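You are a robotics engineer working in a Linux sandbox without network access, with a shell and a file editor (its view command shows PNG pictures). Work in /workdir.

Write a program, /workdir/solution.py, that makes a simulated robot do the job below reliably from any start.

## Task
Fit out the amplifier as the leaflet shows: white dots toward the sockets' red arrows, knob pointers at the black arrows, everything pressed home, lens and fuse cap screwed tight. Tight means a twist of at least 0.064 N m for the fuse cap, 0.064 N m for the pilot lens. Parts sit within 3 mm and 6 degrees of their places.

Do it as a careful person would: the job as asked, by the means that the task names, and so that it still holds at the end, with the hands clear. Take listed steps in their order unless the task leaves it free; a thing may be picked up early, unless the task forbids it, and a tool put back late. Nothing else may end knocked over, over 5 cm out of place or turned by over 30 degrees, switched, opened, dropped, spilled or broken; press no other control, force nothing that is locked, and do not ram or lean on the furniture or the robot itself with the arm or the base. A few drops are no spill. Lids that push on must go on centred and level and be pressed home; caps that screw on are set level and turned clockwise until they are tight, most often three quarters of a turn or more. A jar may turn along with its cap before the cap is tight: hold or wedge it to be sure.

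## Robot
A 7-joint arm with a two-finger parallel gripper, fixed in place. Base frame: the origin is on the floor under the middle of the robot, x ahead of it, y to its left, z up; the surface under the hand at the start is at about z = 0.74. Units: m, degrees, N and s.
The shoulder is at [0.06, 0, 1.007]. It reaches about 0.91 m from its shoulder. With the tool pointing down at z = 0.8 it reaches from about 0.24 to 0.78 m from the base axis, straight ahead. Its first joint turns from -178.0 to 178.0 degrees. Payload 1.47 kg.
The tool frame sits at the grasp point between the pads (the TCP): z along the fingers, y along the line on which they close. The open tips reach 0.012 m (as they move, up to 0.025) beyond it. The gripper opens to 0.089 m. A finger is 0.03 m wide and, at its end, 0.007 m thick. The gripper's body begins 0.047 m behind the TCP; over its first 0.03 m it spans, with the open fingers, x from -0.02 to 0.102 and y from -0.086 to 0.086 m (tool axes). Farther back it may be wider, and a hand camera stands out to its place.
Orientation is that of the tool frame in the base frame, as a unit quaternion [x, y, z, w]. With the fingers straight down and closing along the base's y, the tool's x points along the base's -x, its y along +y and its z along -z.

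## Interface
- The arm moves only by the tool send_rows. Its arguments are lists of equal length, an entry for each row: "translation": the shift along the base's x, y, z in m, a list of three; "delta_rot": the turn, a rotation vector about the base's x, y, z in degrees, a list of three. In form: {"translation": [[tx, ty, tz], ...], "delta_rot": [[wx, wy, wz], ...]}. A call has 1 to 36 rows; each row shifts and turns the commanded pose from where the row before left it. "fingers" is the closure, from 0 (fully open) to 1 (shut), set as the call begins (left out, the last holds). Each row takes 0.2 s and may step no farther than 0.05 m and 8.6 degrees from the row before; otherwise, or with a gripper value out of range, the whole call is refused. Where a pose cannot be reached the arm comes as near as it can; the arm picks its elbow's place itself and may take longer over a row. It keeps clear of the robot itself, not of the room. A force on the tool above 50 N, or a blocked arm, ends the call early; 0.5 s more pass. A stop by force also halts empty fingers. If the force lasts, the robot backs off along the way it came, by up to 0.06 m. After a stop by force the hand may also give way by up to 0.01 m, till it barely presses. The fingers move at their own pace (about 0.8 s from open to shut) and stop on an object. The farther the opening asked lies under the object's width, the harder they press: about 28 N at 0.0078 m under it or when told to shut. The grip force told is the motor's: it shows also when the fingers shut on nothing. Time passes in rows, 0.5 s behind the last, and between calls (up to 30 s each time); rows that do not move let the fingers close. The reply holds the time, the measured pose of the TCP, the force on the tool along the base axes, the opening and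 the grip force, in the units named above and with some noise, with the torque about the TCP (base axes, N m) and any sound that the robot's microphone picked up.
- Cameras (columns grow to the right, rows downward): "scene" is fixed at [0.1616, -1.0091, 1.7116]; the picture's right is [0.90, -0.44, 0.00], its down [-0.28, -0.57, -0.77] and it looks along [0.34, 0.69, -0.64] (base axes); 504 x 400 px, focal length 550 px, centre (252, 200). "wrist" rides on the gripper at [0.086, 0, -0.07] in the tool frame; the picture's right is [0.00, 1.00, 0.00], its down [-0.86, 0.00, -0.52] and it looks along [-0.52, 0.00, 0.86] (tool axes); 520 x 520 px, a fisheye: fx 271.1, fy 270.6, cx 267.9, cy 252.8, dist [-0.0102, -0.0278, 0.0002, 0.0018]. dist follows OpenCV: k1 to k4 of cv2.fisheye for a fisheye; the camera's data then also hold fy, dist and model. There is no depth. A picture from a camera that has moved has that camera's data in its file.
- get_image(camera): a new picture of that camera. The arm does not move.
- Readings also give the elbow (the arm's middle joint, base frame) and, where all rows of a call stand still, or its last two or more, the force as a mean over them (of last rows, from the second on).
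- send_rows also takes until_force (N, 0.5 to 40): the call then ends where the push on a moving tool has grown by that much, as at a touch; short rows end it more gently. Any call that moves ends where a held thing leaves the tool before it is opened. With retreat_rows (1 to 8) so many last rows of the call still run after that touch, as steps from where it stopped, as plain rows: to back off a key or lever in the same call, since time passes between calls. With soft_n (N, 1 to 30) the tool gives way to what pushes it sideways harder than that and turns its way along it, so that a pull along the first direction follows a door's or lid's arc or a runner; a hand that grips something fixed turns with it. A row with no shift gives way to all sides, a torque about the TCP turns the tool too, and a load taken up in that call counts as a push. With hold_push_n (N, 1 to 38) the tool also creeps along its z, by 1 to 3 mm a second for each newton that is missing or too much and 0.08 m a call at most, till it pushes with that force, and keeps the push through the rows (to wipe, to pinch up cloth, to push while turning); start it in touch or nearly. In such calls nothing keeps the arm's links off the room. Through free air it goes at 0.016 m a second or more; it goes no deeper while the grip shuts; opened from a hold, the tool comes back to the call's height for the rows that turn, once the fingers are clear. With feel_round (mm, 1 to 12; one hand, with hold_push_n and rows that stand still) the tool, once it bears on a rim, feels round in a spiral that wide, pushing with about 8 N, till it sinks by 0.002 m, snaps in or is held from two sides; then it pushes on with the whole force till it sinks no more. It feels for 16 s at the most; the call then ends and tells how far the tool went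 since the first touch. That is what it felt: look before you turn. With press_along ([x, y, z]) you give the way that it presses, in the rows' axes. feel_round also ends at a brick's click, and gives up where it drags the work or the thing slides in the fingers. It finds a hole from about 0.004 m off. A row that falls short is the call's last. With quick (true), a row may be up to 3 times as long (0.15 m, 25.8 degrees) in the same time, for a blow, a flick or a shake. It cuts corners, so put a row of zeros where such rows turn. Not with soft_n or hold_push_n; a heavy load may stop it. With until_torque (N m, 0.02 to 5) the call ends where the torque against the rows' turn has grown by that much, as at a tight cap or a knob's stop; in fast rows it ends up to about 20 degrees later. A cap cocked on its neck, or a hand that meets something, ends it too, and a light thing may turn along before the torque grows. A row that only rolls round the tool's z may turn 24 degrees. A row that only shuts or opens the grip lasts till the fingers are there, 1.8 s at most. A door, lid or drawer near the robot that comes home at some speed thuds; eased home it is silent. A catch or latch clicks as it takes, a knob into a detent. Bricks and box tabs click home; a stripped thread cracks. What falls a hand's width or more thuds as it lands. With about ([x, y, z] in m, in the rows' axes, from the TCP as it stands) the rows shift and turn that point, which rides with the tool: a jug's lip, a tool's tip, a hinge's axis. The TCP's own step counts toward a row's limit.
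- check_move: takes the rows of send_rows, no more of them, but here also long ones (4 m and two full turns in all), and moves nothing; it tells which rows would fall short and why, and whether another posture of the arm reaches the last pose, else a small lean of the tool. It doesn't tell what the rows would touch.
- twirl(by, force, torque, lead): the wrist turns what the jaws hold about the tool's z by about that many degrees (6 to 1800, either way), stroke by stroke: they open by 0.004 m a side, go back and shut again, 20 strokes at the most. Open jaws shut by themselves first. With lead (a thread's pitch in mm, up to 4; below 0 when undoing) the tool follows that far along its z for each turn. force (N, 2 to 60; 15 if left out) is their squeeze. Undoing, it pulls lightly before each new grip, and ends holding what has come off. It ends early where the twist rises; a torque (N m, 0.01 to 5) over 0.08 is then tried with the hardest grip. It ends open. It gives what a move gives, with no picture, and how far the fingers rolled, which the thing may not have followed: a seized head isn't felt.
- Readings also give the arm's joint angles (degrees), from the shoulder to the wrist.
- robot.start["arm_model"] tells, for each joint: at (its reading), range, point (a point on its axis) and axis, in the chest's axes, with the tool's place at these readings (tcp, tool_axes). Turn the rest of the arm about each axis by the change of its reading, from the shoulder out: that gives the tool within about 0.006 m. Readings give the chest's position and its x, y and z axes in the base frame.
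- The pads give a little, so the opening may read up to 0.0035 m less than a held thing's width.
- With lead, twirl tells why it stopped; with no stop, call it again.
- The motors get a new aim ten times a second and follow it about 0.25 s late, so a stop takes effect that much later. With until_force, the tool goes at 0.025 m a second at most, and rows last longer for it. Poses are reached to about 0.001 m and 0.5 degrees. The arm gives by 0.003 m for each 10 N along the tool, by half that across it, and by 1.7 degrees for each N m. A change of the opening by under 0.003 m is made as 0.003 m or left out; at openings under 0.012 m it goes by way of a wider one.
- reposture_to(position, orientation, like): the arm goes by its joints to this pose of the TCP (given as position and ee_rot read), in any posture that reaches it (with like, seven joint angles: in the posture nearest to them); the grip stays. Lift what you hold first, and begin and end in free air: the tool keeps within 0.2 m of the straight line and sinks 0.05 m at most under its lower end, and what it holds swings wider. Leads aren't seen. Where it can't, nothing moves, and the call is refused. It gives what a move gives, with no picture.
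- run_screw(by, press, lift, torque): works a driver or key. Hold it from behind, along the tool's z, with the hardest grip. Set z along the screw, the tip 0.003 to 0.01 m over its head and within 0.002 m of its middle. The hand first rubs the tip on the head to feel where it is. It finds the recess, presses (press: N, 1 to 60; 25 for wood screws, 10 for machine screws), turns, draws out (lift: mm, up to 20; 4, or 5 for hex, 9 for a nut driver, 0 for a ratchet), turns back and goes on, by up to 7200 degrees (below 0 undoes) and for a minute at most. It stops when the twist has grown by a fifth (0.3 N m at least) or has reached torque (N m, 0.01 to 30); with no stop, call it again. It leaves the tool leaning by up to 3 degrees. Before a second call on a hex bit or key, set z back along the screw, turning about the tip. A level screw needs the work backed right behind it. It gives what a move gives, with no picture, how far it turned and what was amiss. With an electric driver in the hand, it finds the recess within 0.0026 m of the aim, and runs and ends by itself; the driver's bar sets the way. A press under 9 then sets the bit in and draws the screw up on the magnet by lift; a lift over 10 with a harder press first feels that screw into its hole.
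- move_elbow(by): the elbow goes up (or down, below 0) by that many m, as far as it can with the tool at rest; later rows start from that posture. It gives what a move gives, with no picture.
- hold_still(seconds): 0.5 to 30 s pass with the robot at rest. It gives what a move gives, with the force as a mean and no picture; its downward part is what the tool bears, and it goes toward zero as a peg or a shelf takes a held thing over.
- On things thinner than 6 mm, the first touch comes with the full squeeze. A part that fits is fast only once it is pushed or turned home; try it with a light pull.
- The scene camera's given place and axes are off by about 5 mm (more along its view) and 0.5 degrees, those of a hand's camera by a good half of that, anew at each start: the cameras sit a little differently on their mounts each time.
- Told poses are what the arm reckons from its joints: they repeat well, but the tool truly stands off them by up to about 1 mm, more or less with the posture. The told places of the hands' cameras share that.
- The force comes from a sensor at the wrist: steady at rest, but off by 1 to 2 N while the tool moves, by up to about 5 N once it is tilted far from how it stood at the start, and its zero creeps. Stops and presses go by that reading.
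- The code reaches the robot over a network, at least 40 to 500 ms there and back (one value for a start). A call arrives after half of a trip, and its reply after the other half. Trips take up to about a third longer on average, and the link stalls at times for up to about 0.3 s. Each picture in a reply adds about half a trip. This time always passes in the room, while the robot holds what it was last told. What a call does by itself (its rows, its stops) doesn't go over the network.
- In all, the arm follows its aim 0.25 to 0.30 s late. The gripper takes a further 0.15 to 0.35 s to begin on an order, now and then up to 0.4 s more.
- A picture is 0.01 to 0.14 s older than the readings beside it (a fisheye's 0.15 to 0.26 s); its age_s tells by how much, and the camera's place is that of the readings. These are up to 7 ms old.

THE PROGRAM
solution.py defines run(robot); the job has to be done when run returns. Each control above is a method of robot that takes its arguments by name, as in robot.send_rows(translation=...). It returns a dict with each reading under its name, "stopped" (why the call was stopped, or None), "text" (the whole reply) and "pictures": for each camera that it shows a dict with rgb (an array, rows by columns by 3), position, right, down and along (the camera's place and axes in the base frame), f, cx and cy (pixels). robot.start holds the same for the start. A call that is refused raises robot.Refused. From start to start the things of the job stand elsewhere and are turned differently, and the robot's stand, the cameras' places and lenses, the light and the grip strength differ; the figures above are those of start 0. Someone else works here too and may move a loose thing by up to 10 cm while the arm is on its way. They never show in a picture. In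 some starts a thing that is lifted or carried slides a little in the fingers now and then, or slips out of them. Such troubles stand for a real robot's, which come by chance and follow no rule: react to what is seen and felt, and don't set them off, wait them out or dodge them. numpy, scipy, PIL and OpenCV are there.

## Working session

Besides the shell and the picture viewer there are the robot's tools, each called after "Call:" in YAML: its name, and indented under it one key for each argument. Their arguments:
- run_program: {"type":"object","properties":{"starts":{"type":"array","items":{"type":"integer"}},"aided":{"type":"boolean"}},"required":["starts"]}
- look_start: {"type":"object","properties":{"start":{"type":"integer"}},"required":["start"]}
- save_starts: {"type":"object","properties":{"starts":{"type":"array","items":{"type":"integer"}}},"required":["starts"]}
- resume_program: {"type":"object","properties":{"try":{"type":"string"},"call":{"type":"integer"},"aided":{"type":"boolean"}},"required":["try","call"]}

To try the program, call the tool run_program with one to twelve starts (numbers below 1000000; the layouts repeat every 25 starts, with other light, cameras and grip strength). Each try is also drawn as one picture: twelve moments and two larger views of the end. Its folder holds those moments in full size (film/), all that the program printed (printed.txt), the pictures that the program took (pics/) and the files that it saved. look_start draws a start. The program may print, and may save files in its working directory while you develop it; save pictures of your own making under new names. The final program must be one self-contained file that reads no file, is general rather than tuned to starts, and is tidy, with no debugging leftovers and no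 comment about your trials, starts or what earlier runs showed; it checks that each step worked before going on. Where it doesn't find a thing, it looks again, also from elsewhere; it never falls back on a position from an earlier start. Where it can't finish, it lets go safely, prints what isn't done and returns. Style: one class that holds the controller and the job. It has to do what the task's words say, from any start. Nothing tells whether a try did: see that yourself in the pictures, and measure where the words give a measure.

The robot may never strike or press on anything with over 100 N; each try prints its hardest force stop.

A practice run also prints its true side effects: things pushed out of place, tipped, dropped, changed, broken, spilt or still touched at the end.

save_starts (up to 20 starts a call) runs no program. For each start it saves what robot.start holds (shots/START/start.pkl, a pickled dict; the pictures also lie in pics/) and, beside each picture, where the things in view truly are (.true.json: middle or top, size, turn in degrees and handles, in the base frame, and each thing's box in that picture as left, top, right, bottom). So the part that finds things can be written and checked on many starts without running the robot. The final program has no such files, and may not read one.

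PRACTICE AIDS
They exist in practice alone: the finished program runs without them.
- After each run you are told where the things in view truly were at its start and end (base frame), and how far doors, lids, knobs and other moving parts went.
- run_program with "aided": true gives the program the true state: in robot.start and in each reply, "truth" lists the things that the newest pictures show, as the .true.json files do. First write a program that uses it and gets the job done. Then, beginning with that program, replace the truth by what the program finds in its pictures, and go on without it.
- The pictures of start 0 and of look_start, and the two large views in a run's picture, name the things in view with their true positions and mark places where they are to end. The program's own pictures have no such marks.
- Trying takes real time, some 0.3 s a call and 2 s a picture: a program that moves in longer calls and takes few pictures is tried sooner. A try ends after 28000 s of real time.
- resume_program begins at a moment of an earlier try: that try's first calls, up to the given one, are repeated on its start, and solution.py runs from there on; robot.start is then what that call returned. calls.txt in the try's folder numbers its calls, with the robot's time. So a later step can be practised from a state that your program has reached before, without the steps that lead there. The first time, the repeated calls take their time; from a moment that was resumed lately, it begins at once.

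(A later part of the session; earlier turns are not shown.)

```bash
cd /workdir && cat src/22_parts.py src/24_holds.py src/30_control.py
```

```text
# Colours as seen against a neutral table: mean and spread of log brightness, log red/green and log blue/green.
COLOURS = {
    "table": [(0.00, 0.00, 0.00, 0.08, 0.014, 0.016), (-0.25, 0.005, -0.015, 0.20, 0.018, 0.022)],
    "board": [(-0.58, 0.18, -0.15, 0.13, 0.02, 0.025), (-0.95, 0.19, -0.16, 0.27, 0.028, 0.038)],
    "plate": [(-0.66, -0.10, 0.12, 0.30, 0.03, 0.03), (-1.45, 0.04, -0.02, 0.25, 0.06, 0.06)],
    "gold": [(0.07, 0.06, -0.15, 0.20, 0.025, 0.04), (0.25, 0.01, -0.07, 0.10, 0.025, 0.06)],
    "white": [(0.12, 0.01, 0.01, 0.14, 0.02, 0.025), (-0.40, 0.04, -0.02, 0.35, 0.035, 0.04)],
    "red": [(-0.90, 1.20, 0.01, 0.22, 0.25, 0.06), (-0.50, 0.72, 0.02, 0.22, 0.24, 0.05)],
    "wine": [(-1.67, 1.30, 0.12, 0.30, 0.35, 0.08), (-1.40, 0.35, 0.03, 0.45, 0.20, 0.07)],
    "rust": [(-1.00, 0.49, -0.37, 0.27, 0.07, 0.08), (-0.67, 0.34, -0.18, 0.23, 0.07, 0.07)],
    "blue": [(-0.82, -0.34, 0.36, 0.55, 0.14, 0.09), (-0.93, -0.59, 0.51, 0.35, 0.10, 0.06)],
    "black": [(-1.10, 0.02, 0.015, 0.33, 0.028, 0.032), (-1.50, 0.08, -0.045, 0.33, 0.045, 0.05)],
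    "grey": [(-0.68, 0.01, 0.02, 0.30, 0.025, 0.03), (-1.08, 0.08, -0.05, 0.27, 0.045, 0.045)],
    "metal": [(0.00, 0.00, 0.03, 0.28, 0.02, 0.028), (-0.48, 0.05, -0.02, 0.20, 0.045, 0.045)],
    "chrome": [(-0.22, 0.01, 0.01, 0.28, 0.03, 0.03), (-0.80, 0.15, -0.09, 0.28, 0.06, 0.08)],
    "cream": [(0.12, 0.04, -0.07, 0.10, 0.015, 0.025), (-0.20, 0.06, -0.10, 0.22, 0.022, 0.03)],
}
MATERIALS = ["red", "rust", "blue", "wine", "black", "grey", "metal", "chrome", "cream", "white", "any"]


def round_kind(name, count, key, bands, outline):
    """A part that is round about its axis.

    A band (z0, r0, z1, r1, material) is a strip of its coloured surface, listed from the foot's middle outward
    and up; the outline's corners (z, r) give its silhouette and, as cylinders, the room that it takes.
    """
    height, radius = outline[-1][0], max(r for _, r in outline)
    pitch, spots, edges = max(radius / 3.6, 2), [], []
    for z0, r0, z1, r1, material in bands:
        length = np.hypot(z1 - z0, r1 - r0)
        rows = max(1, round(length / pitch))
        for t in (np.arange(rows) + 0.5) / rows:
            z, r = z0 + t * (z1 - z0), r0 + t * (r1 - r0)
            count_round = 2 * max(2, round(np.pi * r / pitch))
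            for out in level((np.arange(count_round) + 0.5) * 360 / count_round):
                normal = ((z1 - z0) * out - (r1 - r0) * Z) / length
                if out[0] > 0 or r0 != r1:
                    area = 2 * np.pi * r * length / rows / count_round
                    spots.append((*(r * out + z * Z), *normal, area, MATERIALS.index(material)))
    for (z0, r0), (z1, r1) in zip(outline, outline[1:]):
        length = np.hypot(z1 - z0, r1 - r0)
        if z1 - z0 > 0.9 * length > 0 and r0 > 0.7 * radius:
            rows = max(1, round(length / 6))
            edges += [(0, side * (r0 + t * (r1 - r0)), z0 + t * (z1 - z0), 0, side * (r1 - r0) / length, 1,
                       1, 0, 0, 1, 0, 0, length / rows) for t in (np.arange(rows) + 0.5) / rows for side in (-1, 1)]
    for z0, r0, z1, r1, _ in bands:
        if r0 == r1 > 0.7 * radius:
            edges += [(*(r0 * out + z * Z), *np.cross(Z, out), *out, 0, 0, end, np.pi * r0 / 8)
                      for z, end in ((z0, -1), (z1, 1)) for out in level(np.arange(11.0, 360, 22.5))]
    solids = [cylinder(0, 0, max(r0, r1), z0, z1) for (z0, r0), (z1, r1) in zip(outline, outline[1:]) if z1 > z0]
    stations = [(z0 + t * (z1 - z0), r0 + t * (r1 - r0)) for (z0, r0), (z1, r1) in zip(outline, outline[1:])
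                if z1 > z0 for t in np.linspace(0, 1, 2 + int((z1 - z0) / 14))]
    skin = np.array([r * out + z * Z for z, r in stations for out in level(np.arange(0.0, 360, 45))])
    return SimpleNamespace(name=name, count=count, key=key, round=True, keyed=outline[0][1] < radius / 2, standing=None,
                           height=height, radius=radius, show=min(1.3 * radius, 28), least=0.4, dot=22,
                           spots=np.array(spots), edges=np.array(edges), solids=solids, skin=skin)


def valve_kind(name, count, colour, base, glass, anode):
    (shoulder, radius), (top, crown) = glass[-2:]
    bands = [(4, 9, base[0] - 1, 9, "any"), (base[0], 10, base[0], 15.3, colour), (base[0], 15.3, base[1], 15.3, colour),
             (anode[0], 6, anode[1], 6, "grey"), (shoulder, radius - 1, top - 2, crown + 1, "grey"), (top - 2, crown + 1, top, 0, "grey")]
    return round_kind(name, count, colour, bands, [(0, 4), (3, 4), (3, 10), (base[0], 10), (base[0], 15.3), (base[1], 15.3)] + glass)


def collar(kind, bands):
    """The well coloured bands round a valve's white dot, as a kind of their own."""
    kind.collar = round_kind(kind.name, 0, kind.key, bands, [(z, r) for z0, r, z1, _, _ in bands for z in (z0, z1)])


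def standing_shield():
    """A standing shield's side mirrors the table; its lid with the dark hole is what shows."""
    kind = round_kind("shield", 0, "black", [(0, 19.5, 77, 19.5, "any"), (78, 19, 78, 7.5, "metal"), (78, 5, 78, 0, "black")],
                      [(0, 19.5), (78, 19.5)])
    kind.spots = kind.spots[kind.spots[:, 5] > 0.5]
    kind.spots[:, 6] *= np.where(kind.spots[:, 7] == MATERIALS.index("black"), 8, 0.4)
    hole = [(*(5.8 * out + 78 * Z), *np.cross(Z, out), *Z, *Z, 8) for out in level(np.arange(0.0, 360, 22.5))]
    kind.edges, kind.show = np.vstack([kind.edges[kind.edges[:, 2] > 40], hole]), 78
    return kind


def guard_kind():
    def rod(a, b, width, material="black"):
        length = np.linalg.norm(np.subtract(b, a))
        rows = round(length / 9)
        return [(*(a + t * np.subtract(b, a)), 0, 0, 0, width * length / rows, MATERIALS.index(material))
                for t in (np.arange(rows) + 0.5) / rows]

    spots, edges = [], []
    for side in (-1, 1):
        for dx, dy in ((2.6, 0), (-2.6, 0), (0, 2.6), (0, -2.6)):
            spots += rod((62 * side + dx, dy, 0), (62 * side + dx, dy, 99), 4)
        spots += rod((-52, 21 * side, 52), (52, 21 * side, 52), 4) + rod((-67, 21 * side, 100), (67, 21 * side, 100), 4)
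        for x in range(-50, 51, 10):
            spots += rod((x, 21 * side, 54), (x, 21 * side, 99), 1.5)
        edges += [(x, 22 * side, 101, 1, 0, 0, 0, 0, 1, 0, side, 0, 8) for x in range(-64, 65, 8)]
        edges += [(68 * side, y, 101, 0, 1, 0, 0, 0, 1, side, 0, 0, 6) for y in range(-18, 19, 6)]
    spots += [(x, y, 101, 0, 0, 1, 100, MATERIALS.index("grey")) for x in range(-63, 64, 9) for y in (-17, -6, 6, 17)]
    solids = [cylinder(x, 0, 4, 0, 99) for x in (-62, 62)] + [box(-68, 68, -22, 22, 98, 101), box(-52, 52, -22, 22, 50, 99)]
    skin = [(x, 0, z) for x in (-62, 62) for z in range(0, 99, 11)] + [
        (x, y, z) for y in (-22, 22) for z, end in ((50, 52), (67, 52), (84, 52), (101, 68)) for x in np.linspace(-end, end, 9)]
    return SimpleNamespace(name="guard", count=1, key="black", round=False, keyed=False, standing=None,
                           height=101, radius=70, show=28, least=0.4,
                           spots=np.array(spots), edges=np.array(edges), solids=solids, skin=np.array(skin, float))


GUARD = guard_kind()
RECTIFIER = valve_kind("rectifier", 1, "rust", (12, 32), [(32, 15), (50, 18.5), (82, 18.5), (88, 17.5), (99, 8)], (40, 81))
PREAMP = valve_kind("preamp valve", 2, "red", (13, 33.5), [(33.5, 14), (60, 14), (70, 7)], (41, 52))
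POWER = valve_kind("power valve", 2, "black", (13, 33.5), [(33.5, 14.8), (80, 14.6), (90, 7)], (41, 73))
CAPACITOR = round_kind("capacitor", 1, "blue", [
    (4, 9, 12, 9, "any"), (13, 10, 13, 15.3, "black"), (13, 15.3, 24.5, 15.3, "black"), (24.5, 16.4, 80, 16.4, "blue"),
    (80, 16.4, 80, 13, "blue"), (80, 13, 80, 0, "metal")],
    [(0, 4), (3, 4), (3, 10), (13, 10), (13, 15.3), (24.5, 15.3), (24.5, 16.4), (80, 16.4)])
SHIELD = round_kind("shield", 2, "metal", [
    (0, 0, 0, 18, "grey"), (0, 19.5, 77, 19.5, "metal"), (78, 19, 78, 5, "metal"), (78, 4, 78, 0, "black")], [(0, 19.5), (78, 19.5)])
KNOB = round_kind("knob", 3, "cream", [
    (0, 0, 0, 11.6, "cream"), (0, 11.6, 17, 11.6, "cream"), (17, 11.6, 17, 0, "cream")], [(0, 11.6), (17, 11.6)])
CAP = round_kind("fuse cap", 1, "black", [
    (0, 0, 0, 10.4, "black"), (0, 10.4, 23, 10.4, "black"), (24, 10.4, 24, 5.5, "black"), (24, 5, 24, 0, "white")],
    [(0, 10.4), (24, 10.4)])
LENS = round_kind("lens", 1, "red", [
    (0, 0, 0, 7, "wine"), (0, 7.5, 0, 10.4, "metal"), (0, 10.4, 12, 10.4, "chrome"), (12, 10.4, 12, 8.6, "metal"),
    (12, 8.6, 17, 6, "red"), (17, 6, 19, 0, "red")], [(0, 10.4), (12, 10.4), (12, 8.6), (17, 6), (19, 2)])
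FUSE = round_kind("fuse", 1, "metal", [
    (0, 3, 6, 3, "chrome"), (6, 2.8, 26, 2.8, "any"), (26, 3, 32, 3, "chrome"), (32, 3, 32, 0, "metal")], [(0, 3), (32, 3)])
SHIELD.standing, SHIELD.least, KNOB.least, CAPACITOR.dot = standing_shield(), 0.3, 0.3, 19
collar(RECTIFIER, [(13, 15.3, 31, 15.3, "rust")])
collar(PREAMP, [(14, 15.3, 32.5, 15.3, "red")])
collar(POWER, [(14, 15.3, 32.5, 15.3, "black")])
collar(CAPACITOR, [(14, 15.3, 24.5, 15.3, "black"), (24.5, 16.4, 50, 16.4, "blue")])
KINDS = [GUARD, CAPACITOR, PREAMP, RECTIFIER, SHIELD, KNOB, POWER, CAP, LENS, FUSE]



def middle(kind, at):
    return apply(at, kind.height / 2 * Z)


def find_holds(kind, width, frame, marks, enough, anchors, pitches):
    """Tool poses in a part's frame that close the fingers along a frame's y, their widths and their forfeits.

    The marks in that frame's x-z plane are where the pads can bear; so many of them are enough for a firm hold.
    """
    pads = [(0, 8), (0, 14), (7, 7), (10, 5)] + [(-7, 7), (-10, 5), (0, 5)] * (kind.height < 30) + [(0, 2), (13, 1.5)] * (width < 10)
    anchor, pitch, flip, pad = grid(range(len(anchors)), pitches, (0, 180), range(len(pads)))
    corner = np.where(np.sin(np.radians(2 * pitch + 1)) * (90 - flip) > 0, 1, -1)
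    side, depth = np.array(pads)[pad.astype(int)].T
    tip = fingertips(width)
    tools = (pose(np.array(anchors)[anchor.astype(int)]) @ turn(Y, 180 + pitch) @ turn(Z, flip)
             @ pose(np.stack([-corner * side, 0 * side, depth - tip], -1)))
    x, _, z = np.moveaxis(apply(invert(tools), marks), -1, 0)
    bearing = np.clip(np.min([15 - np.abs(x), tip - z - width / 25, z - tip + 36], 0) / min(4, width / 4), 0, 1)
    firm = bearing.sum(1) / enough
    tools = frame @ tools
    lever = np.linalg.norm(apply(tools, (0, 0, tip - 10)) - 0.55 * kind.height * Z, axis=1)
    forfeits = (4 * np.maximum(1 - firm, 0) + lever / 70 + np.abs(side) / 25
                + 2 * np.maximum(-clearance(tools, hand_balls(width), kind.solids) - 0.8, 0))
    keep = (firm > 0.55) & (clearance(tools, hand_balls(kind.opening), kind.solids) > 1) & (
        (side == 0) | (pitch % 90 > 0) | ((pitch == 0) & (kind in (CAP, LENS))))
    return tools[keep], np.full(keep.sum(), width), forfeits[keep]


def resting(kind, turns):
    """The poses in which a part, turned so, rests on a floor with its middle over the origin."""
    poses = turns @ pose(-kind.height / 2 * Z)
    return pose(-apply(poses, kind.skin)[..., 2].min(-1)[..., None] * Z) @ poses


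def set_handling(kind, width, barrel, anchors, tilt):
    """Adds to a round kind the ways to hold it by its barrel and the poses in which it lies."""
    marks = np.arange(*barrel, 1.0)[:, None] * Z
    kind.opening, kind.anchors = width + (8 if width > 10 else 12), anchors
    kind.holds, kind.widths, kind.forfeits = find_holds(
        kind, width, np.eye(4), marks, min(19, 0.65 * len(marks)), np.outer(anchors, Z), np.arange(0, 181, 15))
    kind.rolls = turn(Z, np.arange(0, 360, 15))
    kind.rests = resting(kind, turn(Z, np.arange(0, 360, 30)) @ turn(Y, -tilt))


def set_guard_handling(kind):
    """The guard is held across its barred sides, or between its top and its lower rails."""
    kind.opening = 60
    x, z = grid(np.arange(-50, 51, 5), np.arange(52, 101, 4))
    sides = find_holds(kind, 44, np.eye(4), np.stack([x, 0 * x, z], -1), 20,
                       [(x, 0, z) for x in (-40, -20, 0, 20, 40) for z in (76, 88)], np.arange(-120, 121, 15))
    x, z = grid(np.arange(-51, 52), (-21, 21))
    rails = find_holds(kind, 51, pose((0, 0, 75.5)) @ turn(X, 90), np.stack([x, 0 * x, z], -1), 19,
                       [(x, 0, z) for x in (-30, -15, 0, 15, 30) for z in (-18, 18)], np.arange(0, 360, 15))
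    kind.holds, kind.widths, kind.forfeits = (np.concatenate(pair) for pair in zip(sides, rails))
    kind.rolls = turn(Z, np.array([0, 180]))
    kind.rests = resting(kind, (turn(Z, np.arange(0, 360, 30))[:, None] @ np.array([turn(X, 90), turn(Y, 90)])).reshape(-1, 4, 4))


set_handling(RECTIFIER, 37, (50, 85), (62, 72), 86)
set_handling(CAPACITOR, 32.8, (25, 80), (38, 52, 66), 90)
set_handling(PREAMP, 28, (34, 61), (40, 50), 93)
set_handling(POWER, 29.6, (14, 81), (30, 52, 68), 91)
set_handling(SHIELD, 39, (0, 78), (20, 42, 64), 90)
set_handling(KNOB, 23.2, (0, 17), (10.5, 13), 90)
set_handling(CAP, 20.8, (0, 24), (12, 17), 90)
set_handling(LENS, 20.8, (0, 12), (6, 9.8), 90)
set_handling(FUSE, 6, (14, 32), (27,), 90)
set_guard_handling(GUARD)


class AmplifierJob:
    """The controller and the job."""

    def __init__(self, robot):
        self.robot = robot
        self.reading = robot.start
        self.shoulder = 1000 * np.array(robot.start["chest position"]) + [60, 0, 0]
        self.aim = self.tool()
        self.opening = 1000 * robot.start["grip_width"]
        self.mount = invert(self.tool()) @ self.camera_pose(robot.start["pictures"]["wrist"])
        self.eye = np.eye(4)
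        self.bench = self.amp = None
        self.parts = [SimpleNamespace(kind=kind, at=None, last=None, fitted=False, forfeits=kind.forfeits.copy())
                      for kind in KINDS for _ in range(kind.count)]
        self.bare = np.zeros((0, 3))
        self.white = np.full(3, 180.0)
        self.held = self.in_hand = self.held_width = self.hop = None
        self.heard = set()
        self.load = np.zeros((0, 4))

    # ------------------------------------------------------------------------------ readings and moves

    def tool(self):
        return pose(1000 * np.array(self.reading["position"]), Rotation.from_quat(self.reading["ee_rot"]).as_matrix())

    def joints(self):
        return np.array(self.reading["joint angles"], float)

    def width(self):
        return 1000 * self.reading["grip_width"]

    def note(self, reading):
        """Keeps a reply and the sounds in it; tells whether its call was stopped on the way."""
        self.reading = reading
        for line in reading["text"].splitlines():
            if line.startswith("heard"):
                self.heard.update(sound for sound in ("snap", "pop") if sound in line)
        return bool(reading["stopped"])

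    def rest(self, seconds=0.5):
        self.note(self.robot.hold_still(seconds=seconds))
        return np.array(self.reading["force"])

    def move(self, goal, step=20.0, still=0, **options):
        """Goes straight to the goal; tells whether the call was stopped on the way."""
        shift = (goal - self.aim)[:3, 3]
        rotation = Rotation.from_matrix(goal[:3, :3] @ self.aim[:3, :3].T).as_rotvec(degrees=True)
        count = int(np.clip(np.ceil(max(np.linalg.norm(shift) / step, np.linalg.norm(rotation) / 6)), 1, 36 - still))
        shares = np.minimum(np.arange(1, count + still + 1) / count, 1)
        return self.follow(pose(self.aim[:3, 3] + np.outer(shares, shift), turn(rotation, shares)[:, :3, :3] @ self.aim[:3, :3]), **options)

    def follow(self, path, **options):
        """Goes through a list of poses, one to a row, in whole tenths of a mm and of a degree; tells whether it was stopped."""
        shifts, turns, aim = [], [], self.aim
        for goal in path:
            shifts.append(np.round((goal - aim)[:3, 3], 1))
            turns.append(np.round(Rotation.from_matrix(goal[:3, :3] @ aim[:3, :3].T).as_rotvec(degrees=True), 1))
            aim = pose(aim[:3, 3] + shifts[-1], turn(turns[-1])[:3, :3] @ aim[:3, :3])
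        stopped = self.note(self.robot.send_rows(
            translation=np.round(np.array(shifts) / 1000, 4).tolist(), delta_rot=np.array(turns).tolist(), **options))
        self.aim = self.tool() if stopped or "hold_push_n" in options else aim
        return stopped

    def shift(self, by, **options):
        return self.move(pose(by) @ self.aim, **options)

    def grip(self, opening):
        opening = float(np.clip(opening, 0, 89))
        self.move(self.aim, fingers=1 - opening / 89)
        self.opening = max(opening, min(self.width(), 89))

    # ------------------------------------------------------------------------------ planning

    def part_solids(self, *without):
        return [solid for part in self.parts if part.at is not None and not any(part is other for other in without)
                for solid in placed(part.at, part.kind.solids)]

    def solids(self, *without):
        """Everything that the arm could hit."""
        fixed = placed(self.bench, GROUND + HOLDERS + SURROUNDINGS) + placed(self.amp, CHASSIS + FITTINGS)
        return fixed + self.part_solids(*without)

    def arm_gap(self, joints, solids, limit=20.0):
        centres, radii = arm_balls(forward(self.shoulder, joints)[1])
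        return np.minimum((distance(centres, solids, limit + radii.max()) - radii).min(-1), limit)

    def postures(self, tools, solids):
        """For each tool pose the handiest posture that keeps the arm clear, and how unhandy it is."""
        joints, which = inverse(self.shoulder, tools)
        best, effort = np.zeros((len(tools), 7)), np.full(len(tools), np.inf)
        if len(joints):
            slack = np.minimum(joints - JOINT_LOW, JOINT_HIGH - joints)
            cost = (np.abs(joints - self.joints()).max(1) / 300 + (joints[:, 4] / 100) ** 2 + (joints[:, 5] < 0)
                    + np.maximum(1 - slack / 15, 0).sum(1) + np.maximum(1 - np.abs(joints[:, 5]) / 35, 0) * 2)
            cost[self.arm_gap(joints, solids) < 3] = np.inf
            order = np.argsort(-cost)
            best[which[order]], effort[which[order]] = joints[order], cost[order]
        return best, effort

    def path_gap(self, start, end, solids):
        steps = np.linspace(start, end, int(np.abs(end - start).max() / 1.5) + 3)
        balls = np.vstack([hand_balls(self.opening), self.load])
        return np.minimum(clearance(forward(self.shoulder, steps)[0], balls, solids), self.arm_gap(steps, solids))

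    def route(self, goal, solids):
        """Postures that lead to the goal clear of the solids, low ones before high ones."""
        start, best = self.joints(), (-np.inf, None)
        needed = min(12.0, *(self.path_gap(end, end, solids)[0] - 0.5 for end in (start, goal)))
        rise = np.eye(7)[1]
        for first, last in sorted(zip(*grid(*[(0, 5, 10, 16, 24, 36)] * 2)), key=lambda p: max(p) + 0.3 * sum(p)):
            stops = [start - first * rise] * bool(first) + [goal - last * rise] * bool(last) + [goal]
            gaps = np.concatenate([self.path_gap(a, b, solids) for a, b in zip([start] + stops, stops)])
            wanted = np.minimum(19.0, needed + np.minimum(np.arange(len(gaps)), np.arange(len(gaps))[::-1]))
            margin = (gaps - wanted).min()
            if margin >= 0:
                return stops
            if margin > best[0] and gaps.min() > min(needed, 2.0):
                best = margin, stops
        if best[1] is None:
            raise RuntimeError("no clear way for the arm")
        return best[1]

    def swing(self, goal, depth=0):
        """One move by the joints, in halves where it would stray from the straight line."""
        start = self.joints()
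        path = forward(self.shoulder, np.linspace(start, goal, 15))[0]
        points = path[:, :3, 3]
        direct = (np.linalg.norm(points - np.linspace(points[0], points[-1], 15), axis=1).max() < 120
                  and points[:, 2].min() > points[[0, -1], 2].min() - 30)
        if direct or depth > 2:
            try:
                stopped = self.note(self.robot.reposture_to(
                    position=(points[-1] / 1000).tolist(), like=goal.tolist(),
                    orientation=Rotation.from_matrix(path[-1, :3, :3]).as_quat().tolist()))
            except self.robot.Refused as refusal:
                if depth > 2:
                    raise RuntimeError(f"the arm refused a move: {refusal}")
            else:
                self.aim = self.tool() if stopped else path[-1]
                if stopped:
                    raise RuntimeError(f"a move was stopped: {self.reading['stopped']}")
                return
        self.swing((start + goal) / 2, depth + 1)
        self.swing(goal, depth + 1)

    def travel(self, goal, solids):
        for stop in self.route(goal, solids):
            self.swing(stop)
```

```bash
cd /workdir && cat src/40_camera.py src/55_marks.py
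```

```text
    # ------------------------------------------------------------------------------ cameras

    @staticmethod
    def camera_pose(picture):
        axes = Rotation.from_matrix(np.transpose([picture["right"], picture["down"], picture["along"]]))
        return pose(1000 * np.array(picture["position"]), axes.as_matrix())

    def make_view(self, picture):
        """A picture with its camera's data, and a mask of the pixels that show the room."""
        rgb = np.asarray(picture["rgb"], np.float32)
        told, on_hand = self.camera_pose(picture), picture.get("model") == "fisheye"
        view = SimpleNamespace(rgb=rgb, told=told, pose=told @ self.eye if on_hand else told, fx=picture["f"],
                               fy=picture.get("fy", picture["f"]), cx=picture["cx"], cy=picture["cy"],
                               dist=picture["dist"] if on_hand else None, tool=self.tool())
        mask = np.ones(rgb.shape[:2], np.uint8)
        if on_hand:
            dark = cv2.blur(rgb.max(2), (3, 3)) < 6
            labels = cv2.connectedComponents(dark.astype(np.uint8))[1]
            corners = np.isin(labels, labels[[0, 0, -1, -1], [0, -1, 0, -1]]) & dark
            mask[cv2.dilate(corners.astype(np.uint8), np.ones((9, 9))) > 0] = 0
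            for side in (-1, 1):
                inner = np.vstack([grid((-16, 16), (0, 8), (0, -20)), grid((-16, 16), (0, 13), (-21, -40))]).T
                for corner in (inner[:, :3], inner[:, 3:], np.transpose(grid((-18, 18), (0, 45), (-40, -90)))):
                    edge = (corner + [0, self.width() / 2 - 1, fingertips(self.width()) + 1]) * [1, side, 1]
                    hull = cv2.convexHull(project(view, apply(view.tool, edge)).astype(np.int32))
                    cv2.fillConvexPoly(mask, hull, 0)
            mask[int(project(view, apply(view.tool, (20, 0, -45)))[1]) - 4:] = 0
        view.mask = mask.astype(np.float32)
        return view

    def snap(self, camera="wrist"):
        self.rest()
        return self.make_view(self.robot.get_image(camera=camera)["pictures"][camera])

    def look(self, target, reach, solids, sight=-Z, apart_from=(), spin=None, aims=((-0.3, 0, 1),)):
        """Takes a picture of the target from about that far and along about that line of sight.

        The aims are the directions from the camera, in the tool's axes, in which the target may lie.
        """
        choices = grid(np.arange(0, 360, 30), (0, 15, 30, 45), (1, 1.25, 1.6), np.arange(0, 360, 30), range(len(aims)))
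        azimuth, slant, extra, roll, aim = (choice[(choices[1] > 0) | (choices[0] == 0)] for choice in choices)
        lines = (along((0, 0, 0), sight) @ turn(Z, azimuth) @ turn(Y, slant))[:, :3, 2]
        eyes = target - (reach * extra)[:, None] * lines
        tools = along(eyes, lines, level(roll)) @ invert(along(self.mount[:3, 3], np.array(aims)[aim.astype(int)]))
        joints, cost = self.postures(tools, solids)
        cost += slant / 12 + (extra - 1) * 5 + np.maximum(lean(-tools[:, :3, 2]) - 45, 0) / 15 + 0.3 * (aim > 0)
        cost += np.where(clearance(tools, np.vstack([hand_balls(self.opening), self.load]), solids) < 15, np.inf, 0)
        rays = np.linspace(eyes, target - 45 * lines, 14, axis=1)
        cost += 0.4 * np.maximum(15 - distance(rays, solids).min(1), 0)
        for view in apart_from:
            apart = np.degrees(np.arccos(np.clip(lines @ unit(target - view.pose[:3, 3]), -1, 1)))
            cost += np.maximum(32 - apart, 0) / 4
        if spin is not None:
            cost += np.abs(wrap(joints[:, 6] - spin)) / 20
        best = np.argmin(cost)
        if not np.isfinite(cost[best]):
            raise RuntimeError("no place for the camera")
        self.travel(joints[best], solids)
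        return self.snap()

    # ------------------------------------------------------------------------------ finding the kit

    @staticmethod
    def match_chassis(view, centre, radius, yaws, step):
        """The best fit of the chassis's top to a view near a place: its score and pose."""
        x, y = plan_view(np.eye(4), 96, 160, step)[..., :2].transpose(2, 0, 1)
        model = np.tile(np.float32([75, 90, 110]), x.shape + (1,))
        model[(x > PANEL[0]) & (x < PANEL[1]) & (np.abs(y) < PANEL[3])] = 215, 200, 155
        model[(x > 37) & (x < 89) & (np.abs(np.abs(y) - 111) < 35)] = 40, 40, 42
        for sx, sy in SOCKETS:
            model[np.hypot(x - sx, y - sy) < 17] = 190, 185, 172
        model, best = cv2.GaussianBlur(model, (0, 0), 1.0), (-1.0, None)
        for yaw in yaws:
            frame = pose((centre[0], centre[1], 0)) @ turn(Z, yaw)
            pixels = project(view, plan_view(frame @ pose((0, 0, PLATE + 5)), 96 + radius, 160 + radius, step))
            plan = cv2.GaussianBlur(sample(view.rgb, pixels), (0, 0), 0.8)
            seen = cv2.matchTemplate(sample(view.mask, pixels), np.ones(x.shape, np.float32), cv2.TM_CCORR) / x.size
            score = np.where(seen > 0.6, cv2.matchTemplate(plan, model, cv2.TM_CCOEFF_NORMED), 0)
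            i, j = np.unravel_index(np.argmax(score), score.shape)
            if score[i, j] > best[0]:
                best = score[i, j], frame @ pose((i * step - radius, j * step - radius, 0))
        return best

    def chassis_edges(self, view, amp, reach):
        """Rim points of the gold panel and the empty sockets, their outward normals and where the view shows them."""
        x0, x1, y0, y1 = PANEL
        rim = [(x, y, PLATE - 0.3, side, 0, 0) for x, side in ((x0, -1), (x1, 1)) for y in np.linspace(y0 + 6, y1 - 6, 40)]
        rim += [(x, y, PLATE - 0.3, 0, side, 0) for y, side in ((y0, -1), (y1, 1)) for x in np.linspace(x0 + 5, x1 - 5, 12)]
        rim += [(*((x, y, SOCKET_TOP) + 16.35 * out), *out) for x, y in SOCKETS for out in level(np.arange(-150.0, 151, 15))]
        rim = np.array(rim)
        points, eye = apply(amp, rim[:, :3]), view.pose[:3, 3]
        pixels = project(view, points)
        tangent = unit(project(view, points + np.cross(Z, rim[:, 3:]) @ amp[:3, :3].T) - pixels)
        normal = tangent[:, ::-1] * [-1, 1]
        offsets = np.arange(-reach - 1, reach + 1.01, 0.25)
        line = pixels[:, None] + offsets[:, None] * normal[:, None]
        profile = sum(sample(view.rgb[..., :2].sum(2), line + k * tangent[:, None]) for k in (-1, 0, 1)) / 6
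        fall = cv2.GaussianBlur(profile[:, :-8] - profile[:, 8:], (9, 1), 2.0)
        peak = np.clip(fall.argmax(1), 1, fall.shape[1] - 2)
        a, b, c = (fall[np.arange(len(fall)), peak + k] for k in (-1, 0, 1))
        found = offsets[peak + 4] + 0.125 * (a - c) / np.minimum(a - 2 * b + c, -1e-6)
        blockers = placed(amp, CHASSIS[1:] + FITTINGS[6:]) + self.part_solids()
        rays = points[:, None] + np.arange(3, 150, 6)[:, None] * unit(eye - points)[:, None]
        good = ((b > 12) & (b >= a) & (b >= c) & (sample(view.mask, line).min(1) > 0.99)
                & (distance(rays, blockers).min(1) > 2) & (lean(eye - points) < 60))
        return rim[good, :3], normal[good], (pixels + found[:, None] * normal)[good]

    def register(self, views, amp, calibrate=False, height_known=True):
        """Fits the chassis's pose, and if asked the hand camera's mount, to edges in the views."""
        def unpack(v):
            return amp @ pose(v[:3]) @ turn(Z, v[3]), pose(v[5:8]) @ turn(v[8:]) if calibrate else self.eye

        def misfit(v):
            frame, eye = unpack(v)
            out = []
            for view, (rim, normal, pixels) in zip(views, edges):
                view.pose = view.told @ eye
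                out.append(((project(view, apply(frame, rim)) - pixels) * normal).sum(1) + v[4])
            return np.concatenate(out + [v * stiffness])

        stiffness = np.array([0.01, 0.01, 30 if height_known else 1, 0.01, 1] + [0.3, 0.3, 0.3, 1, 1, 1] * calibrate)
        v = np.zeros(len(stiffness))
        for reach in (10, 6, 3, 2) if calibrate else (6, 3, 2):
            frame, eye = unpack(v)
            for view in views:
                view.pose = view.told @ eye
            edges = [self.chassis_edges(view, frame, reach) for view in views]
            v = least_squares(misfit, v, loss="cauchy", f_scale=reach / 5).x
        errors = np.abs(misfit(v)[:-len(v)])
        if (errors < 1).sum() < max(30, 0.6 * len(errors)):
            raise RuntimeError("the chassis isn't seen well")
        return unpack(v)

    def find_kit(self):
        """Finds the chassis in the room, then measures it and the hand camera's mount from close by."""
        views = [self.make_view(picture) for picture in self.robot.start["pictures"].values()]
        for attempt in range(4):
            score, frame = max((self.match_chassis(view, (450, 0), 600, np.arange(0, 360, 5), 6) for view in views),
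                               key=lambda match: match[0])
            self.bench = self.amp = frame
            try:
                if score > 0.6:
                    return self.measure_kit()
            except RuntimeError:
                pass
            slab = [box(-1500, 1500, -1500, 1500, 600, 1010)]
            views = [self.look(500 * level(50.0 * (attempt - 1)) + TABLE * Z, 420, slab), self.snap("scene")]
        raise RuntimeError("the amplifier wasn't found")

    def measure_kit(self):
        solids = self.solids() + placed(self.bench, [box(-500, 500, -600, 600, 600, 865)])
        views = [self.look(apply(self.amp, (0, 0, PLATE)), 260, solids)]
        score, frame = self.match_chassis(views[0], self.amp[:2, 3], 48, heading(self.amp[:, 0]) + np.arange(-6, 7), 2)
        if score < 0.7:
            raise RuntimeError("the chassis isn't where it seemed to be")
        self.bench = self.amp = frame
        for y, sight, spin in ((60, (0.4, 0, -1), 140), (-60, (0.4, 0, -1), -140), (-60, (0, 0.4, -1), -70), (60, (0, -0.4, -1), 70)):
            views.append(self.look(apply(frame, (-20, y, PLATE)), 190, solids, frame[:3, :3] @ sight, spin=spin))
        self.bench = self.amp = frame = self.register(views, frame, calibrate=True, height_known=False)[0]
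        height = self.press(apply(frame, (15, 15, PLATE)))
        if abs(height) > 5:
            raise RuntimeError("the chassis isn't as high as it seemed to be")
        self.amp, self.eye = self.register(views, pose(height * Z) @ frame, calibrate=True)
        self.bench = self.amp
        for part in self.parts:
            part.at = self.stand(part.kind)

    def locate(self, part):
        """Looks closely at a loose part from two sides, and at its neighbours; searches the bench if it is gone."""
        kind, missed = part.kind, False
        for _ in range(4):
            if missed or part.at is None:
                self.survey(part)
            missed = True
            if part.at is None:
                continue
            target, solids, reach = middle(kind, part.at), self.solids(), 140 + kind.height / 2
            aslant = (kind.keyed or kind is FUSE) and lean(part.at[:3, 2]) < 20
            views = [self.look(target, reach, solids, 0.7 * aslant * unit(target * [1, 1, 0]) - Z)]
            views.append(self.look(target, reach, solids, apart_from=views))
            for radius in (15 + kind.height / 2, 150):
                quality, at = self.detect(part, views, target, (radius, radius))
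                if quality > kind.least:
                    part.at, part.quality, missed = at, quality, False
                    if np.linalg.norm(middle(kind, at) - target) < 40:
                        self.follow_neighbours(part, views)
                        return views
                    break
        raise RuntimeError(f"the {kind.name} wasn't found")

    def follow_neighbours(self, part, views):
        for other in self.parts:
            if other is not part and other.at is not None and not other.fitted and other.kind is not FUSE:
                centre = middle(other.kind, other.at)
                if np.linalg.norm(centre - middle(part.kind, part.at)) < 50 + other.kind.height / 2 + part.kind.height / 2:
                    quality, at = self.detect(other, views, centre, (40, 40))
                    if quality > other.kind.least and np.linalg.norm(middle(other.kind, at) - centre) < 50:
                        other.at = at

    def dot_in(self, view, part):
        """The heading of a standing valve's white dot, if the view shows it, and the heading that it is seen from."""
        at = along(part.at[:3, 3], part.at[:3, 2], view.pose[:3, 3] - part.at[:3, 3])
        shifts = np.arange(-2.5, 2.51, 0.1)
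        scores = self.rate(part.kind.collar, at @ pose(np.outer(shifts, Y)), [self.read(view)], None)
        at = at @ pose(np.average(shifts, weights=np.exp(40 * (scores - scores.max()))) * Y)
        at = along(at[:3, 3], at[:3, 2], view.pose[:3, 3] - at[:3, 3])
        height, angle = np.meshgrid(np.arange(10, 36.1, 0.4), np.arange(-75, 75.1, 1.5), indexing="ij")
        band = sample(view.rgb / np.float32(self.white), project(view, apply(at, 15.5 * level(angle) + height[..., None] * Z))).min(2)
        y, x = np.mgrid[-11:12, -11:12] * 0.4
        disc, ring = np.hypot(x, y) < 2.2, (np.hypot(x, y) > 3.7) & (np.hypot(x, y) < 4.6)
        inner = cv2.erode(band, disc.astype(np.uint8))
        outer = cv2.filter2D(band, -1, np.float32(ring / ring.sum()))
        contrast = (inner - outer) / (outer + 0.15) * (np.abs(height - part.kind.dot) < 4) * (np.abs(angle) < 58)
        i, j = np.unravel_index(contrast.argmax(), contrast.shape)
        facing = heading(at[:3, 0])
        self.dbg = band, contrast.max(), height[i, j]
        if contrast[i, j] < 0.25:
            return None, facing
        near = np.hypot(height - height[i, j], (angle - angle[i, j]) * 0.27) < 4.2
        weight = np.clip(band - (inner[i, j] + outer[i, j]) / 2, 0, inner[i, j] - outer[i, j]) * near
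        return facing + np.average(angle, weights=weight), facing

    def find_dot(self, part):
        """Looks round a standing valve and turns its pose so that x points to its white dot."""
        solids, foot = self.solids(), part.at[:3, 3]
        headings, seen = np.arange(0, 360, 10), []
        side = heading(self.shoulder - foot)
        for _ in range(7):
            view = self.look(foot + part.kind.dot * Z + 15 * level(side), 150, solids, -level(side) - 1.1 * Z, aims=WIDE_AIMS)
            dot, facing = self.dot_in(view, part)
            if dot is not None and (abs(wrap(dot - facing)) < 28 or abs(wrap(dot - side)) < 8):
                part.at = along(foot, part.at[:3, 2], level(dot))
                return
            seen += [facing, side]
            unseen = np.abs(wrap(headings[:, None] - np.array(seen))).min(1)
            side = dot if dot is not None else headings[np.minimum(unseen, 90).argmax()]
        raise RuntimeError(f"the {part.kind.name}'s dot wasn't seen")

    def end_is_closed(self, shield, end):
        """Looks at an end of a shield, given as a pose with z outward, for the lid with its small hole."""
        view = self.look(end[:3, 3], 150, self.solids(), -end[:3, 2] - 0.8 * Z, aims=WIDE_AIMS)
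        x, y = grid(np.arange(-5, 5.1, 0.5), np.arange(-5, 5.1, 0.5))
        circles = np.array([3.2, 8, 13])[:, None, None] * level(np.arange(0.0, 360, 15)) + np.stack([x, y, 0 * x], -1)[:, None, None]
        hole, face, rim = np.moveaxis(np.log(sample(view.rgb.sum(2), project(view, apply(end, circles))) + 30), 1, 0)
        ratio = (np.median(np.abs(hole - face), -1) / (np.mean(np.abs(face - rim), -1) + 0.03)).max()
        self.dbg = ratio, unit(view.pose[:3, 3] - end[:3, 3]) @ end[:3, 2]
        return ratio > 1.8

    def find_open_end(self, shield):
        """Turns a shield's pose so that its foot is the open end."""
        ends = [shield.at @ pose(SHIELD.height * Z), shield.at @ turn(X, 180)]
        outlook = [distance(apply(end, 30 * Z)[None] + 20 * Z, self.solids(shield))[0]
                   + 30 * end[:3, 2] @ (3 * Z + unit((self.shoulder - end[:3, 3]) * [1, 1, 0])) for end in ends]
        which = np.argmax(outlook)
        if self.end_is_closed(shield, ends[which]) == bool(which):
            shield.at = ends[0] @ turn(X, 180)

    @staticmethod
    def pointer_in(view, at):
        """The heading of the dark line on a standing knob."""
        top, grey = apply(at, KNOB.height * Z), view.rgb.sum(2)
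        along_line, across = np.arange(3, 8.6, 0.25), np.arange(-2.4, 2.41, 0.1)
        strip = along_line[:, None, None] * X + across[:, None] * Y
        frames = pose(top) @ turn(Z, np.arange(0, 360, 5))
        shades = sample(grey, project(view, apply(frames, strip.reshape(-1, 3)))).reshape(len(frames), *strip.shape[:2])
        light = np.median(shades)
        best = shades[..., np.abs(across) < 1].mean((1, 2)).argmin()
        if shades[best].min(1).mean() > 0.8 * light:
            raise RuntimeError("a knob's pointer wasn't seen")
        frame = frames[best]
        for _ in range(3):
            shade = sample(grey, project(view, apply(frame, strip)))
            dark = np.maximum(0.8 * np.percentile(shade, 75, axis=1) + 0.2 * shade.min(1) - shade.T, 0)
            slope, offset = np.polyfit(along_line, across @ dark / (dark.sum(0) + 1e-6), 1)
            frame = frame @ pose(offset * Y) @ turn(Z, np.degrees(np.arctan(slope)))
        return heading(frame[:3, 0])

    def check_chassis(self):
        """Measures the chassis's place anew, since it stands loose."""
        view = self.look(apply(self.amp, (-55, 0, PLATE)), 215, self.solids())
        try:
            amp = self.register([view], self.amp)[0]
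        except RuntimeError:
            rough = self.match_chassis(view, self.amp[:2, 3], 120, heading(self.amp[:, 0]) + np.arange(-20, 21, 2), 2)[1]
            amp = self.register([view], pose(self.amp[2, 3] * Z) @ rough)[0]
        amp[2, 3] = self.amp[2, 3]
        for part in self.parts:
            if part.fitted:
                part.at = amp @ invert(self.amp) @ part.at
        self.amp = amp
```

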